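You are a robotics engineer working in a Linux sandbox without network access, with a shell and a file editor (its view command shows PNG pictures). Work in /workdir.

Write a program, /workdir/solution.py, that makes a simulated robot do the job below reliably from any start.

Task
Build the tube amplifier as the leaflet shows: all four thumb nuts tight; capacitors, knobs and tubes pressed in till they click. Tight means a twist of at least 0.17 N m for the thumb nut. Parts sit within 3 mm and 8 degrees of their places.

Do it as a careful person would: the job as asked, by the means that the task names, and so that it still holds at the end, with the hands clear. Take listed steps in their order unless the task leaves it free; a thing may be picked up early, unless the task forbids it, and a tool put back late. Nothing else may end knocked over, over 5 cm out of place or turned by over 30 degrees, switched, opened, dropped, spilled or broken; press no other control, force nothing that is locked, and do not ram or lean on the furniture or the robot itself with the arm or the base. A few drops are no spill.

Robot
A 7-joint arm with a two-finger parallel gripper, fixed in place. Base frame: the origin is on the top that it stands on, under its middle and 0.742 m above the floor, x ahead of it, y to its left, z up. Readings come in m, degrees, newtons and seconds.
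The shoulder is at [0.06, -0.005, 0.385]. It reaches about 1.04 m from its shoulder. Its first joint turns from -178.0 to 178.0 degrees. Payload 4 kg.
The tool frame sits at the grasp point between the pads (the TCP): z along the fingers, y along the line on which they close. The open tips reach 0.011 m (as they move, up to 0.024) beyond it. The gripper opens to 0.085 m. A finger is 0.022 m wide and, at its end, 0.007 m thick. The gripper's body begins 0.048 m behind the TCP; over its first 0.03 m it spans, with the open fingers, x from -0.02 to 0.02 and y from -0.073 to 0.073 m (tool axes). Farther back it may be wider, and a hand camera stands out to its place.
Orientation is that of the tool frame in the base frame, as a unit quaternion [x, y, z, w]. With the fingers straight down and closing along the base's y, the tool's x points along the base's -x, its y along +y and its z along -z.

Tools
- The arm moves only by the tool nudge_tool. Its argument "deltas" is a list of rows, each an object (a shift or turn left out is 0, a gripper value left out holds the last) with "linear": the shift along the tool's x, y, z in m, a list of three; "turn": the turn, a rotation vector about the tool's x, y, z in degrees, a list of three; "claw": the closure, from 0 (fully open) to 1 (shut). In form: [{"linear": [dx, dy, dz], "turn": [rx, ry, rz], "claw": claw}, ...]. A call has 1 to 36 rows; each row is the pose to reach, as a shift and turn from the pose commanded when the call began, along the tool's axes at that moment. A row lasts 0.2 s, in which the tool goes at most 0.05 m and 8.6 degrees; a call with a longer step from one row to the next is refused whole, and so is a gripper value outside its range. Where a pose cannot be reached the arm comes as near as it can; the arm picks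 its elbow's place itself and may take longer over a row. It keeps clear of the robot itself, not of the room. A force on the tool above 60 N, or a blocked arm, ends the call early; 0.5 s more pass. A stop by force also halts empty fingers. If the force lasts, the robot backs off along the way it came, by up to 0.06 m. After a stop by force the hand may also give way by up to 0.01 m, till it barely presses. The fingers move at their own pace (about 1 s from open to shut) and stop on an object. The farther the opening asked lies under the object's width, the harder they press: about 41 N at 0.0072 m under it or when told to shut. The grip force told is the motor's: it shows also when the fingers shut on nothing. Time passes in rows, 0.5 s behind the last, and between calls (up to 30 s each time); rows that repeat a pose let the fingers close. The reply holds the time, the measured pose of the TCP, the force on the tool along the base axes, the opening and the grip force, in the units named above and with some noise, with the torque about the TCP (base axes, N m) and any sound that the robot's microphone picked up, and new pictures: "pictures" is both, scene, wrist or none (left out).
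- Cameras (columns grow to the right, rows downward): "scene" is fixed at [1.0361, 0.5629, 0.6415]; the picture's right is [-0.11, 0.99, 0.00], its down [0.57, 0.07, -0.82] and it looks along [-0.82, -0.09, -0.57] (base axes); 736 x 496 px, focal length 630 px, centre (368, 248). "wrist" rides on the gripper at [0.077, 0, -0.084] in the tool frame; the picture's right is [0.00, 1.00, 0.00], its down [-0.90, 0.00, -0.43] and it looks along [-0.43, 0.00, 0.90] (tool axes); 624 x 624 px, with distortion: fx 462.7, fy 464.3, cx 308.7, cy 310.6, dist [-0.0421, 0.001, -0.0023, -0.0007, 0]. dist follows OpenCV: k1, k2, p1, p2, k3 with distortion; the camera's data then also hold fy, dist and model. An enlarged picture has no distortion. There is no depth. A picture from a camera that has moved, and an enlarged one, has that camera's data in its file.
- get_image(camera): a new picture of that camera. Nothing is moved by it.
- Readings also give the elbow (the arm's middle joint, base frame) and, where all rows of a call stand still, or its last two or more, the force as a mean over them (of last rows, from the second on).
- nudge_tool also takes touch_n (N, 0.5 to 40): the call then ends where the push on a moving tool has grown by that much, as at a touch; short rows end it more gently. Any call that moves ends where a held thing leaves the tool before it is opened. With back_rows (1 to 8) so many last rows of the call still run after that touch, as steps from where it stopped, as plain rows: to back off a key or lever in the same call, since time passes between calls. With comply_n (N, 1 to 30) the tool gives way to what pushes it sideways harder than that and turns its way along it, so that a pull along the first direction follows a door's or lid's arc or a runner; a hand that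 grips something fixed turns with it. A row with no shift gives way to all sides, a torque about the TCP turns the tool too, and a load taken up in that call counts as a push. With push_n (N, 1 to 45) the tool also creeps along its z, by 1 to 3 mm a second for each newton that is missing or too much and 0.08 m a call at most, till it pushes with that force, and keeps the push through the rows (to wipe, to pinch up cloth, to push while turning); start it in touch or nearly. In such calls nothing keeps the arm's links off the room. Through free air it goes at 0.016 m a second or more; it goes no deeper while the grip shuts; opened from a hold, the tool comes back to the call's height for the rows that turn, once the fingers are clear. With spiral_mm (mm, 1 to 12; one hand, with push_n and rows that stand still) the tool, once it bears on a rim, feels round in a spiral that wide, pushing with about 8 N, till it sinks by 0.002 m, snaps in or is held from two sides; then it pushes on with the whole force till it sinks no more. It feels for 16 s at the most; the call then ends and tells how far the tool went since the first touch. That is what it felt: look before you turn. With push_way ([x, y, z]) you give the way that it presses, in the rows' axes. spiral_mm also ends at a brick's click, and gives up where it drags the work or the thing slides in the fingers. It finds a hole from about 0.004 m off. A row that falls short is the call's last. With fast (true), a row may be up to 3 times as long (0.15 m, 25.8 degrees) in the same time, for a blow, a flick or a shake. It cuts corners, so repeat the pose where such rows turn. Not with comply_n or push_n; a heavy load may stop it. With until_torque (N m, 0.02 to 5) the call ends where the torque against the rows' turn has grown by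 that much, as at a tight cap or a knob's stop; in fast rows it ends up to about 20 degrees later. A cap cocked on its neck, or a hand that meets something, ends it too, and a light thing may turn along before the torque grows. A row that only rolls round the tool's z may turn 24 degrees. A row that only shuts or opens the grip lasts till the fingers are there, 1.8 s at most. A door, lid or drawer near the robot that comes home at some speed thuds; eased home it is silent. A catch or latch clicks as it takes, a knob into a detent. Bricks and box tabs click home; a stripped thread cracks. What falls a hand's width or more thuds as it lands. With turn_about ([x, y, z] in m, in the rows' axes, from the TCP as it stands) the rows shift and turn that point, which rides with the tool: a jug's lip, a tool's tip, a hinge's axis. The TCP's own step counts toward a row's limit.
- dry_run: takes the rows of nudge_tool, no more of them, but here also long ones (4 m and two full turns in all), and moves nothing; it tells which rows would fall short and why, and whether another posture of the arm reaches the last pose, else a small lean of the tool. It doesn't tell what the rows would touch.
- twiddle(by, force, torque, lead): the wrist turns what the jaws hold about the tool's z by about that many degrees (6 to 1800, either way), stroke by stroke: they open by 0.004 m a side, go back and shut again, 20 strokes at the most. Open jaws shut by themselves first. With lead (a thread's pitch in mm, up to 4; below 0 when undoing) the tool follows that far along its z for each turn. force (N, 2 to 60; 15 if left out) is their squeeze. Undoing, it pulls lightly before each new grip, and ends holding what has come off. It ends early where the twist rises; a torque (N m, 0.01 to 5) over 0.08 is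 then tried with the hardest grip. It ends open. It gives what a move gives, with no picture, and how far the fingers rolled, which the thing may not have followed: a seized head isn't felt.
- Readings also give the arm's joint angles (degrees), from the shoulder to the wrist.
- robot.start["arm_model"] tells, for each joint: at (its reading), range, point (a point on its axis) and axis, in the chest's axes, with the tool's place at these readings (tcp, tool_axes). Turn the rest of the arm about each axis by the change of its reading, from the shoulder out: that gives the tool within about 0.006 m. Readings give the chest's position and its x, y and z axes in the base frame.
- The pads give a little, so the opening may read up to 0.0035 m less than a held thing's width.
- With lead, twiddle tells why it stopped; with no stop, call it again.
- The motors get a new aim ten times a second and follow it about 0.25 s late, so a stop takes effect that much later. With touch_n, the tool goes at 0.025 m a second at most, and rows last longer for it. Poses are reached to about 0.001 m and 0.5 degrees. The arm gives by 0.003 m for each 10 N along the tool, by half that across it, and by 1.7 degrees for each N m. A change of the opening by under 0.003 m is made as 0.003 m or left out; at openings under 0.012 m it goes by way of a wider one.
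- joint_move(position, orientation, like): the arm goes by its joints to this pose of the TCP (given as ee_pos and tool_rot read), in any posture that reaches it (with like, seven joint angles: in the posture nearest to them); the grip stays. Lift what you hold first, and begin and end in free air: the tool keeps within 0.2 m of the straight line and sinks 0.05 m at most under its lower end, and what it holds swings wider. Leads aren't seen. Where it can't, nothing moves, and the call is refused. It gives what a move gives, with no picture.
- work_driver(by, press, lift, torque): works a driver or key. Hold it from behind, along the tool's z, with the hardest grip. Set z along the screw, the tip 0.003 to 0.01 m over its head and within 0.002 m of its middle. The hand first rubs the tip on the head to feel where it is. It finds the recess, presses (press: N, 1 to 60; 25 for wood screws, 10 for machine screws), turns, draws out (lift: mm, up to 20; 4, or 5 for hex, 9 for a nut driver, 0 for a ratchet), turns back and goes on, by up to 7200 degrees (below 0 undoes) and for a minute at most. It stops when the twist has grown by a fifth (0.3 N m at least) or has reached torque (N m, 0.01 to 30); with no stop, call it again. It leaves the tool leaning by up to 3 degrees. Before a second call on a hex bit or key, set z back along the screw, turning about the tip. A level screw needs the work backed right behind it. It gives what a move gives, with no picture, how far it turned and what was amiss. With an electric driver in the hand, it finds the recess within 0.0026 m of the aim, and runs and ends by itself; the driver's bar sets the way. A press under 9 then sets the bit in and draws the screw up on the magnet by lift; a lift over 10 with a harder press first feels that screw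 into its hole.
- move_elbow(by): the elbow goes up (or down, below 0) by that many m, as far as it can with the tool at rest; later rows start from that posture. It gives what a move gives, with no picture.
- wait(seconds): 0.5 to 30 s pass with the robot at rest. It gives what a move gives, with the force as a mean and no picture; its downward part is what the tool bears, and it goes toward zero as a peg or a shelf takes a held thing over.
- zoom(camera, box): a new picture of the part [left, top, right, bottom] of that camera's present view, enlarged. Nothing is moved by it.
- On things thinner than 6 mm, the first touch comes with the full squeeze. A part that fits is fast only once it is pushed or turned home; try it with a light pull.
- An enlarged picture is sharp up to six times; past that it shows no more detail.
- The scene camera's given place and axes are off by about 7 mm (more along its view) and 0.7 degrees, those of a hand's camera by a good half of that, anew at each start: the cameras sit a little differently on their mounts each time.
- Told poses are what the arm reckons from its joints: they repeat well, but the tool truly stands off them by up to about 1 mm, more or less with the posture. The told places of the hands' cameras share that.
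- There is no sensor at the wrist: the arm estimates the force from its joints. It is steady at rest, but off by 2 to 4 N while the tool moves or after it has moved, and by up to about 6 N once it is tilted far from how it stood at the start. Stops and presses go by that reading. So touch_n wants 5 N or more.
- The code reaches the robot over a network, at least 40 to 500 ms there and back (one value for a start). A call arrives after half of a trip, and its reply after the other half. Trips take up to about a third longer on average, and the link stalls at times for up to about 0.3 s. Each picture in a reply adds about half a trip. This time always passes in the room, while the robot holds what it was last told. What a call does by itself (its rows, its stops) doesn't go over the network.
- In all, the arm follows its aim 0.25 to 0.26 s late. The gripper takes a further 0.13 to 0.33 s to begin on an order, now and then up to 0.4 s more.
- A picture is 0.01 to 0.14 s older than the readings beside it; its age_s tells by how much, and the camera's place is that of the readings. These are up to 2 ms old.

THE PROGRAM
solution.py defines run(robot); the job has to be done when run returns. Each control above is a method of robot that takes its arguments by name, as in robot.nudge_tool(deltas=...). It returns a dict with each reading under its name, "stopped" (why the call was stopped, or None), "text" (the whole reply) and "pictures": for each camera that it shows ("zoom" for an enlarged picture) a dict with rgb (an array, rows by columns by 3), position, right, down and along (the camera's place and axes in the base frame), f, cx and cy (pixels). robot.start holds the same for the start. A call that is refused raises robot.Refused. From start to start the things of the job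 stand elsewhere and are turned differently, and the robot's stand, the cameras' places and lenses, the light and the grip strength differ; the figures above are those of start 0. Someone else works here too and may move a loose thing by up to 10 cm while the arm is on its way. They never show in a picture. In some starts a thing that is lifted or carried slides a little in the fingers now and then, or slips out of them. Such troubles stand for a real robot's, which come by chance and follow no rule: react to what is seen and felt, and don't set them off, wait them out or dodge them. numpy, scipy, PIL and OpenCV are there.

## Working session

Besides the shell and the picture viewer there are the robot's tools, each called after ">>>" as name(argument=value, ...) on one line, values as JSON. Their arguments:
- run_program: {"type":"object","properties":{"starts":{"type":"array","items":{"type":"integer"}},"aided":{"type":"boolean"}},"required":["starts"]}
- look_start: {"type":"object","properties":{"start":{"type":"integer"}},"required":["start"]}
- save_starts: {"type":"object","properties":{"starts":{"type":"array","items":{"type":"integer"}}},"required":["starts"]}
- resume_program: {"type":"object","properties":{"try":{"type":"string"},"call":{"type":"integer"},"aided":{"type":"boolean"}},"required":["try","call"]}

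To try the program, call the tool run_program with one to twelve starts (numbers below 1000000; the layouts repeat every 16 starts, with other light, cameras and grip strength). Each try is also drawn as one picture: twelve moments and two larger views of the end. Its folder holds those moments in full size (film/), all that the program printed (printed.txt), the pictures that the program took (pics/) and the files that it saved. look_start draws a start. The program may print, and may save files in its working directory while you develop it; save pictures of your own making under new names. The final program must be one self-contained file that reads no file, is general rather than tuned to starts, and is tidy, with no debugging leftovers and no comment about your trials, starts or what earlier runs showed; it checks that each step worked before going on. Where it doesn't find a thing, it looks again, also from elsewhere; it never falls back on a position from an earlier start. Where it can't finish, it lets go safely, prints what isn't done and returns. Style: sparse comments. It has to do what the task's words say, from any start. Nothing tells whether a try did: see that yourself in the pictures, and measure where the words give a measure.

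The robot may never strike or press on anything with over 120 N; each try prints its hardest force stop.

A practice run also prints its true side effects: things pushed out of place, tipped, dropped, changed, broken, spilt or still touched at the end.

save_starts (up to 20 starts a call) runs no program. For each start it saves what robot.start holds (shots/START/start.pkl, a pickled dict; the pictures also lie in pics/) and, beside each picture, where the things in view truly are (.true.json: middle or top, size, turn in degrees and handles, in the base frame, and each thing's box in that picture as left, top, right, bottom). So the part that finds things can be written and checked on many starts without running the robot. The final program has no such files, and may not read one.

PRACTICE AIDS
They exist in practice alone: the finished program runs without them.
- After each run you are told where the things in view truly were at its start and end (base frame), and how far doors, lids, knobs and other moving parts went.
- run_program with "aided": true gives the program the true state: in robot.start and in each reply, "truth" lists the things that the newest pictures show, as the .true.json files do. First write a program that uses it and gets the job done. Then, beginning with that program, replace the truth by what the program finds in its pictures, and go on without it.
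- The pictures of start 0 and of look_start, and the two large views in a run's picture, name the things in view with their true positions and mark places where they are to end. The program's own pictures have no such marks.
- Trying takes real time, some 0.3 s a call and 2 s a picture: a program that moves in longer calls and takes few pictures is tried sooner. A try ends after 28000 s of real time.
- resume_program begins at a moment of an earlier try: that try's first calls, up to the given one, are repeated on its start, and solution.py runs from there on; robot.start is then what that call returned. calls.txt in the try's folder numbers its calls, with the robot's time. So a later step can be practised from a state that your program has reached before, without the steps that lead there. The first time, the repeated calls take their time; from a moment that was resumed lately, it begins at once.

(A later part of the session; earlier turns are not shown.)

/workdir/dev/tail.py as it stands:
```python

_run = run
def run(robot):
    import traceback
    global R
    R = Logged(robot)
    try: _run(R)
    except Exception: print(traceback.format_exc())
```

```bash
cd /workdir; wc -l src/*.py; cat dev/b.sh; ls dev runs
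```

```text
   80 src/00_head.py
  143 src/05_shapes.py
  168 src/10_arm.py
   66 src/17_things.py
  154 src/20_vision.py
   96 src/25_finding.py
   80 src/27_parts.py
  186 src/30_bench.py
  105 src/33_spot.py
  201 src/40_planning.py
  143 src/45_survey.py
  228 src/50_handling.py
  225 src/55_fitting.py
 1875 total
#!/bin/bash
# dev build: b.sh [experiment.py]
cd /workdir; cat src/*.py dev/logger.py $1 dev/tail.py > solution.py; python3 -m py_compile solution.py && python3 -m pyflakes solution.py 2>/dev/null | grep -v "redefinition\|imported but" ; n=$(ls -d runs/* | tail -1 | cut -c6-8); mkdir -p bak; cp solution.py bak/sol_after_$n.py
dev:
a.png
aft.py
b.png
b.sh
ba.py
c1.py
c2.py
calls.py
col.pkl
col.py
e.py
e1.py
e10.py
e2.py
e3.py
e4.py
e5.py
e6.py
e7.py
e8.py
e9.py
ed.py
env.py
fake.py
fits.pkl
hard.py
ik.py
kin.py
kin0.py
lib0.py
logger.py
m0.png
m1.png
m1.py
m2.png
m3.png
mont.py
moves.py
noway15.pkl
o1.py
o1.txt
o2.txt
plantest.py
prof.py
r.py
res.sh
sum.py
surv.py
t.py
t2.py
t3.py
tab.py
tail.py
tk.pkl
tri.py
util.py
v1.py

runs:
002_start14
003_start6
004_start6
006_start0
006_start1
006_start4
007_start4
008_start0
008_start11
008_start4
009_start6
010_start0
010_start11
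010_start7
011_start11
012_start23
013_start11
013_start32
013_start35
013_start38
013_start40
013_start41
013_start42
013_start44
013_start45
013_start46
013_start47
013_start49
014_start14
014_start8
015_start14
015_start8
016_start14
016_start8
017_start8
018_start14
018_start8
019_start8
020_start8
021_start8
022_start8
023_start64
023_start66
023_start67
023_start68
023_start69
023_start70
023_start71
023_start73
024_start71
```

```bash
cd /workdir; cat src/00_head.py src/05_shapes.py src/10_arm.py
```

```text
"""Builds the tube amplifier. Lengths are in mm, angles in degrees, poses are 4x4 matrices."""
import collections
import contextlib
import copy
import itertools
import re

import cv2
import numpy as np
from scipy import ndimage
from scipy.spatial.transform import Rotation

X, Y, Z = np.eye(3)
DOWN = np.diag([-1.0, 1.0, -1.0])


class Trouble(Exception):
    """A step did not work out and may be tried again."""


def unit(v):
    v = np.asarray(v, float)
    return v / np.maximum(np.linalg.norm(v, axis=-1, keepdims=True), 1e-12)


def norm(v):
    return np.linalg.norm(v, axis=-1)


def wrap(angle):
    return (angle + 180) % 360 - 180


def rot(vector):
    """The matrix of a rotation vector."""
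    angle = np.radians(norm(vector))[..., None, None]
    K = np.cross(np.eye(3), unit(vector)[..., None, :])
    return np.eye(3) + np.sin(angle) * K + (1 - np.cos(angle)) * (K @ K)


def rotvec(matrix):
    return Rotation.from_matrix(matrix).as_rotvec(degrees=True)


def heading(v):
    return np.degrees(np.arctan2(v[..., 1], v[..., 0]))


def angle_between(a, b):
    return np.degrees(np.arccos(np.clip(np.sum(unit(a) * unit(b), axis=-1), -1, 1)))


def swing(a, b):
    """The shortest turn that takes direction a to b, as a rotation vector."""
    axis = np.cross(a, b) + 1e-10 * np.cross(a, [0.6, 0.64, 0.48])
    return unit(axis) * angle_between(a, b)[..., None]


def pose(position=(0, 0, 0), rotation=np.eye(3)):
    T = np.zeros(np.broadcast_shapes(np.shape(position)[:-1], np.shape(rotation)[:-2]) + (4, 4))
    T[..., :3, 3], T[..., :3, :3], T[..., 3, 3] = position, rotation, 1
    return T


def turned(vector):
    return pose(rotation=rot(vector))


def inverse(T):
    return np.linalg.inv(T)


def apply(T, points):
    return np.asarray(points, float) @ T[:3, :3].T + T[:3, 3]


def shifted(T, by):
    return pose(by) @ T


# ---------------------------------------------------------------- shapes

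class Solid:
    """A box, or a cylinder along z, by its middle's pose and its half sizes."""

    def __init__(self, T, half, is_round=False):
        self.T, self.half, self.is_round = T, np.array(half, float), is_round

    def distance(self, points):
        local = np.abs((points - self.T[:3, 3]) @ self.T[:3, :3])
        if self.is_round:
            out = np.stack([np.hypot(local[..., 0], local[..., 1]), local[..., 2]], -1) - self.half[1:]
        else:
            out = local - self.half
        return norm(np.maximum(out, 0)) + np.minimum(out.max(-1), 0)

    def corners(self, grow=0.0):
        return apply(self.T, np.array(list(itertools.product((-1, 1), repeat=3))) * (self.half + grow))

    def skin(self, step=12.0):
        """Points all over the solid."""
        local = np.array(list(itertools.product(*(np.linspace(-1, 1, 2 * int(h / step + 1) + 1) for h in self.half))))
        local = local[np.abs(local).max(1) > 0.99]
        if self.is_round:
            local[:, :2] /= np.maximum(norm(local[:, :2]), 1)[:, None]
        return apply(self.T, local * self.half)


def block(x, y, length, width, low, high):
    return Solid(pose([x, y, (low + high) / 2]), [length / 2, width / 2, (high - low) / 2])


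def post(x, y, radius, low, high):
    return Solid(pose([x, y, (low + high) / 2]), [radius, radius, (high - low) / 2], True)


def placed(solids, T):
    return [Solid(T @ solid.T, solid.half, solid.is_round) for solid in solids]


def as_spheres(points):
    return np.pad(points, [(0, 0), (0, 1)])


def hidden(points, eye, solids):
    """Which of the points the solids hide from the eye."""
    steps = np.concatenate([np.geomspace(1, 60, 32), np.arange(70, 330, 12)])
    ray = eye - points
    way = (eye - ray)[:, None] + unit(ray)[:, None] * np.minimum(steps, norm(ray)[:, None])[..., None]
    covered = np.zeros(len(way), bool)
    for solid in solids:
        near = solid.distance(way[:, 20::4]).min(-1) < 26
        covered[near] |= solid.distance(way[near]).min(-1) < -0.35
    return covered


def clearance(poses, spheres, solids, enough=20.0):
    """How far a body of spheres stays from the solids at each pose, up to enough."""
    centres = poses[:, None, :3, 3] + spheres[:, :3] @ np.swapaxes(poses[:, :3, :3], 1, 2)
    cells = np.unique(np.floor(spheres[:, :3] / 60 + [0.5, 0, 0.5]), axis=0, return_inverse=True)[1].ravel()
    groups = [np.flatnonzero(cells == cell) for cell in range(cells.max() + 1)]
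    middles = np.stack([centres[:, group].mean(1) for group in groups], 1)
    sizes = [(norm(spheres[group, :3] - spheres[group, :3].mean(0)) + spheres[group, 3]).max() for group in groups]
    least = np.full(len(poses), float(enough))
    for solid in solids:
        near = solid.distance(middles) - sizes < least[:, None]
        for k in np.flatnonzero(near.any(0)):
            gaps = solid.distance(centres[np.ix_(near[:, k], groups[k])]) - spheres[groups[k], 3]
            least[near[:, k]] = np.minimum(least[near[:, k]], gaps.min(-1))
    return least


def rim(x, y, radius, z, outward=1, count=None):
    """A level circle as points, tangents and the normals of the wall that it bounds."""
    turn = np.linspace(0, 2 * np.pi, count or int(12 + 3 * radius), endpoint=False)
    out = np.stack([np.cos(turn), np.sin(turn), 0 * turn], -1)
    return [x, y, z] + radius * out, np.cross(Z, out), outward * out


def border(x, y, length, width, z, step=4.0):
    """The same for a level rectangle, without its corners."""
    sides = []
    for out, half, span in ((X, length, width), (-X, length, width), (Y, width, length), (-Y, width, length)):
        along = np.cross(Z, out)
        points = [x, y, z] + out * half / 2 + np.arange(4 - span / 2, span / 2 - 3, step)[:, None] * along
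        sides.append((points, 0 * points + along, 0 * points + out))
    return tuple(np.concatenate(column) for column in zip(*sides))


class Shape:
    """What a thing fills and the edges that it shows. It is held by the last of its solids.

    tops bound a face that looks up; brinks count only where their wall is turned away from the eye.
    """

    def __init__(self, name, solids, tops=(), brinks=()):
        self.name, self.handle = name, solids[-1]
        self.solids, self.opaque, self.tops, self.brinks = solids, solids, tops, brinks
        self.skin = np.concatenate([solid.skin() for solid in solids])

    def outline(self, eye):
        found = [edge[:2] for edge in self.tops]
        for points, tangents, walls in self.brinks:
            keep = np.sum(unit(eye - points) * walls, axis=-1) < 0.03
            found.append((points[keep], tangents[keep]))
        return tuple(np.concatenate(column) for column in zip(*found))


class Round(Shape):
    """A turned part by its profile of (radius, z, sharp) from the foot up. Its colour shows best at z = core."""

    def __init__(self, name, profile, solids, core=0.0):
        super().__init__(name, solids)
        self.profile, self.core, self.opaque = np.array(profile, float), core, []
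        self.radius, self.half = self.profile[:, :2].max(0)

    def depth(self, axis):
        """How far below its middle the part reaches with its axis in that direction."""
        return np.max(self.profile[:, 0] * norm(axis[..., None, :2]) - self.profile[:, 1] * axis[..., 2:], axis=-1)

    def outline(self, eye, step=1.0):
        radii, heights, sharp = self.profile.T
        toward, span = np.radians(heading(eye)), max(norm(eye[:2]), 1e-6)
        normals = unit(np.diff(self.profile[:, :2], axis=0))[:, ::-1] * [1, -1]
        bias = normals[:, 1] * (eye[2] - heights[1:]) - normals[:, 0] * radii[1:]
        found = []
        for k in range(1, len(radii) - 1):
            points, tangents, out = rim(0, 0, radii[k], heights[k], count=int(6.3 * radii[k] / step) + 4)
            below, above = normals[k - 1:k + 1, :1] * (out @ eye) + bias[k - 1:k + 1, None] > 0
            keep = below | above if sharp[k] else below ^ above
            found.append((points[keep], tangents[keep]))
        for k in np.flatnonzero(np.abs(bias) < np.abs(normals[:, 0]) * span):
            for turn in toward + np.array([-1, 1]) * np.arccos(-bias[k] / (normals[k, 0] * span)):
                a, b = np.c_[np.outer(radii[k:k + 2], [np.cos(turn), np.sin(turn)]), heights[k:k + 2]]
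                count = round(norm(np.cross(b - a, unit(eye))) / step)
                points = a + (np.arange(count)[:, None] + 0.5) * (b - a) / max(count, 1)
                found.append((points, 0 * points + unit(b - a)))
        points, tangents = (np.concatenate(column) for column in zip(*found))
        way = points[:, None] + unit(eye - points)[:, None] * np.array([1, 2, 4, 7, 12, 20, 32])[:, None]
        keep = np.all(norm(way[..., :2]) > np.interp(way[..., 2], heights, radii) - 0.3, axis=1)
        return points[keep], tangents[keep]


# ---------------------------------------------------------------- the arm

LENS = pose([77.3, 0.7, -84.0], rot(-25.47 * Y) @ rot(90 * Z))
OPEN = 85.3
GIVE = np.array([0.2, 0.2, 0.5])  # mm per N
JOINT_SPAN = np.array([[-70, -20, -75, 10, -125, -113, -166], [99, 116, 75, 144, 125, 113, 166]])


def tip_reach(gap):
    """How far the finger tips stand beyond the TCP at this opening."""
    return np.sqrt(57.5 ** 2 - (gap / 2 - 5.7) ** 2) - 33.2


def hand_spheres(gap):
    """The hand as spheres (x, y, z, radius) in the tool frame."""
    half, tip = gap / 2, tip_reach(gap)
    found = [(x, half + y, tip - z, 0) for x in np.linspace(-11, 11, 5) for y in (0, 7.5)
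             for z in (0, 4, 9, 15, 22, 30)]
    links = [((-4, 4), (half + 10, tip - 9.5), (half + 10, tip - 36), 3.5, 5),
             ((-7, 0, 7), (half + 8, tip - 44), (half + 25.5, tip - 51), 7, 3),
             ((-13, 0, 13), (half + 7.5, tip - 44), (13, -77), 6.5, 6),
             ((-6, 6), (half + 25.5, tip - 51), (56 + half / 6, -63 - half / 1.8), 8, 6),
             ((0,), (0, -70), (24, -78), 22, 2),
             ((0,), (0, -125), (0, -150), 42, 2),
             ((0,), (0, -190), (0, -310), 48, 4),
             ((80,), (0, -98), (0, -98), 21, 1),
             ((52,), (0, -114), (0, -114), 12, 1),
             ((-41,), (0, -94), (20, -94), 16, 2),
             ((-41,), (0, -110), (20, -110), 16, 2),
             ((57,), (0, -151), (28, -151), 23, 2)]
    for xs, first, last, radius, count in links:
        found += [(x, y, z, radius) for x in xs for y, z in np.linspace(first, last, count)]
    return np.unique(np.concatenate([found, np.multiply(found, [1, -1, 1, 1])]), axis=0)


def hand_blinds(gap):
    """The parts of the hand that stand in its camera's view, in the tool frame."""
    half, tip = gap / 2, tip_reach(gap)
    found = [block(0, 0, 44, 90, -95, -54)]
    for side in (-1, 1):
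        found += [block(0, side * (half + 3.75), 22, 7.5, tip - 38, tip),
                  block(0, side * (half + 7), 16, 14, tip - 38, tip - 5),
                  block(0, side * (half + 17), 39, 34, -90, tip - 37)]
    return found


def pad_edges(gap):
    """Points and tangents of the pads' edges that the hand's camera sees, in the tool frame."""
    lines = [((11, 1.55, -4), (11, 1.55, -35), 16), ((11, 6.65, -4), (11, 6.65, -35), 16),
             ((11, 2.3, -37), (11, 6, -37), 6), ((-11, 0.05, -4), (-11, 0.05, -35), 16), ((-8, 0.25, 0), (8, 0.25, 0), 10)]
    points = np.concatenate([np.linspace(*line) for line in lines]) + [0, gap / 2, tip_reach(gap)]
    tangents = np.concatenate([[unit(np.subtract(b, a))] * count for a, b, count in lines])
    return tuple(np.concatenate([one, one * [1, -1, 1]]) for one in (points, tangents))


def strain(q):
    """How awkward joint angles are; 100 or more where they are not to be used."""
    outside = np.any((q < JOINT_SPAN[0]) | (q > JOINT_SPAN[1]), axis=-1)
    return (100 * outside + (q[..., 2] / 60) ** 2 + (q[..., 4] / 60) ** 2 + (q[..., 6] / 130) ** 4
            + (np.maximum(26 - q[..., 3], 0) / 10) ** 2 + (np.maximum(q[..., 3] - 136, 0) / 6) ** 2)


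class Arm:
    def __init__(self, robot):
        self.robot = robot
        model, chest = robot.start["arm_model"], 1000 * np.array(robot.start["chest position"])
        self.pivots, self.axes, self.zero = 1000 * np.array(model["point"]) + chest, unit(model["axis"]), model["at"]
        self.tool = pose(1000 * np.array(model["tcp"]) + chest, np.transpose(model["tool_axes"]))
        self.shoulder = np.r_[self.pivots[0, :2], self.pivots[1, 2]]
        self.upper, self.fore, self.hand = norm(np.diff([*self.pivots[1::2], self.tool[:3, 3]], axis=0))
        self.clicked = False
        self.read(robot.start)
        self.aim = self.pose

    def read(self, reply):
        self.reply = reply
        self.pose = pose(1000 * np.array(reply["ee_pos"]), Rotation.from_quat(reply["tool_rot"]).as_matrix())
        self.joints = np.array(reply["joint angles"])
        self.force = np.array(reply["ft_force"])
        self.gap = min(1000 * reply["finger_gap"], OPEN)
        for sound in re.findall("snap|click|pop", reply.get("heard", "")):
            self.clicked = sound != "pop"
        return reply

    def links(self, q):
        """The tool's pose and the joints' pivots and axes at these joint angles."""
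        turns = pose(self.pivots) @ turned(self.axes * (q - self.zero)[:, None]) @ pose(-self.pivots)
        frames = np.array(list(itertools.accumulate(turns, np.matmul)))
        pivots, axes = (np.einsum("nij,nj->ni", frames[:, :3, :3], v) for v in (self.pivots, self.axes))
        return frames[-1] @ self.tool, pivots + frames[:, :3, 3], axes

    def track(self, q, poses):
        """The joint angles that the arm will take as it follows the poses from q."""
        found = []
        for goal in poses:
            for _ in range(2):
                T, pivots, axes = self.links(q)
                J = np.r_[np.cross(axes, T[:3, 3] - pivots).T / 1000, axes.T]
                miss = np.r_[np.degrees((goal - T)[:3, 3] / 1000), rotvec(goal[:3, :3] @ T[:3, :3].T)]
                q = q + J.T @ np.linalg.solve(J @ J.T + 1e-5 * np.eye(6), miss)
            found.append(q)
        return np.array(found)

    def posture(self, poses):
        """The least awkward joint angles for these poses."""
        R = poses[..., None, :3, :3]
        wrist = poses[..., None, :3, 3] - self.hand * R[..., 2] - self.shoulder
        q1 = np.minimum(heading(wrist) + np.arange(-36, 37, 12), JOINT_SPAN[1, 0] - 6)
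        ahead = np.sum(wrist * rot(q1[..., None] * Z)[..., 0], axis=-1)
        near = (norm(wrist) ** 2 + self.upper ** 2 - self.fore ** 2) / (2 * self.upper * np.hypot(ahead, wrist[..., 2]))
        q2 = np.degrees(np.arctan2(ahead, wrist[..., 2]) - np.arccos(np.clip(near, -1, 1)))
        upper = rot(q1[..., None] * Z) @ rot(q2[..., None] * Y)
        fore = np.sum(upper * wrist[..., None], axis=-2) - self.upper * Z
        q3, q4 = -heading(fore), np.where(near < 1, angle_between(fore, Z), 0)
        M = np.swapaxes(upper @ rot(-q3[..., None] * Z) @ rot(q4[..., None] * Y), -1, -2) @ R * [-1, -1, 1]
        side = np.where(M[..., 0, 2:] < 0, -1, 1)
        q5, q6 = -heading(side * M[..., 2]), side[..., 0] * angle_between(M[..., 2], Z)
        q = np.stack([q1, q2, q3, q4, q5, q6, -heading(side * M[..., 2, :] * [-1, 1, 1])], -1)
        return np.take_along_axis(q, strain(q).argmin(-1)[..., None, None], -2)[..., 0, :]

    def twist(self, T):
        """A pose as bearing of the wrist, lean of the tool and its roll from 'camera outward'."""
        bearing = heading(T[..., :3, 3] - self.hand * T[..., :3, 2] - self.shoulder)
        lean = swing(-Z, T[..., :3, 2])
        return bearing, lean, wrap(heading((rot(-lean) @ T[..., :3, :3])[..., 0]) - bearing)

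    def line(self, start, goal, step=40.0, turn=8.0):
        """Poses on the straight way to goal that roll the way round which the last joint allows."""
        (b0, lean0, roll0), (b1, lean1, roll1) = self.twist(start), self.twist(goal)
        spin = wrap(b1 - b0) + roll1 - roll0
        if abs(wrap(spin)) < 20:
            spin = wrap(spin)
        shift = goal[:3, 3] - start[:3, 3]
        level = rot(-lean0) @ start[:3, :3]
        for count in itertools.count(max(1, int(np.ceil(max(norm(shift) / step, abs(spin) / turn))))):
            s = np.arange(count + 1)[:, None] / count
            R = rot(lean0 + s * (lean1 - lean0)) @ rot(s * spin * Z) @ level
            if norm(rotvec(np.swapaxes(R[:-1], 1, 2) @ R[1:])).max() <= turn + 0.1:
                return pose(start[:3, 3] + s * shift, R)[1:]

    def rows(self, poses, gaps=()):
        rows = [{"linear": (T[:3, 3] / 1000).tolist(), "turn": rotvec(T[:3, :3]).tolist()}
                for T in inverse(self.aim) @ np.array(poses)]
        for row, gap in zip(rows, gaps):
            if gap is not None:
                row["claw"] = float(np.clip(1 - gap / OPEN, 0, 1))
        return rows

    def follow(self, poses, gap=None, **options):
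        """Runs through the poses, with one opening or one for each; returns why the arm stopped early, or None."""
        gaps = gap if isinstance(gap, list) else [gap] * len(poses)
        for first in range(0, len(poses), 36):
            part = poses[first:first + 36]
            reply = self.read(self.robot.nudge_tool(deltas=self.rows(part, gaps[first:]), **options))
            stopped = reply["stopped"] or ("out of reach" if "out of reach" in reply["text"] else None)
            self.aim = self.pose if stopped or "push_n" in options or "comply_n" in options else part[-1]
            if stopped:
                return stopped
        return None

    def by_joints(self, goal, like):
        self.read(self.robot.joint_move(position=(goal[:3, 3] / 1000).tolist(),
                                        orientation=Rotation.from_matrix(goal[:3, :3]).as_quat().tolist(),
                                        like=like.tolist()))
        self.aim = self.pose if self.reply["stopped"] else goal
        return self.reply["stopped"]
```

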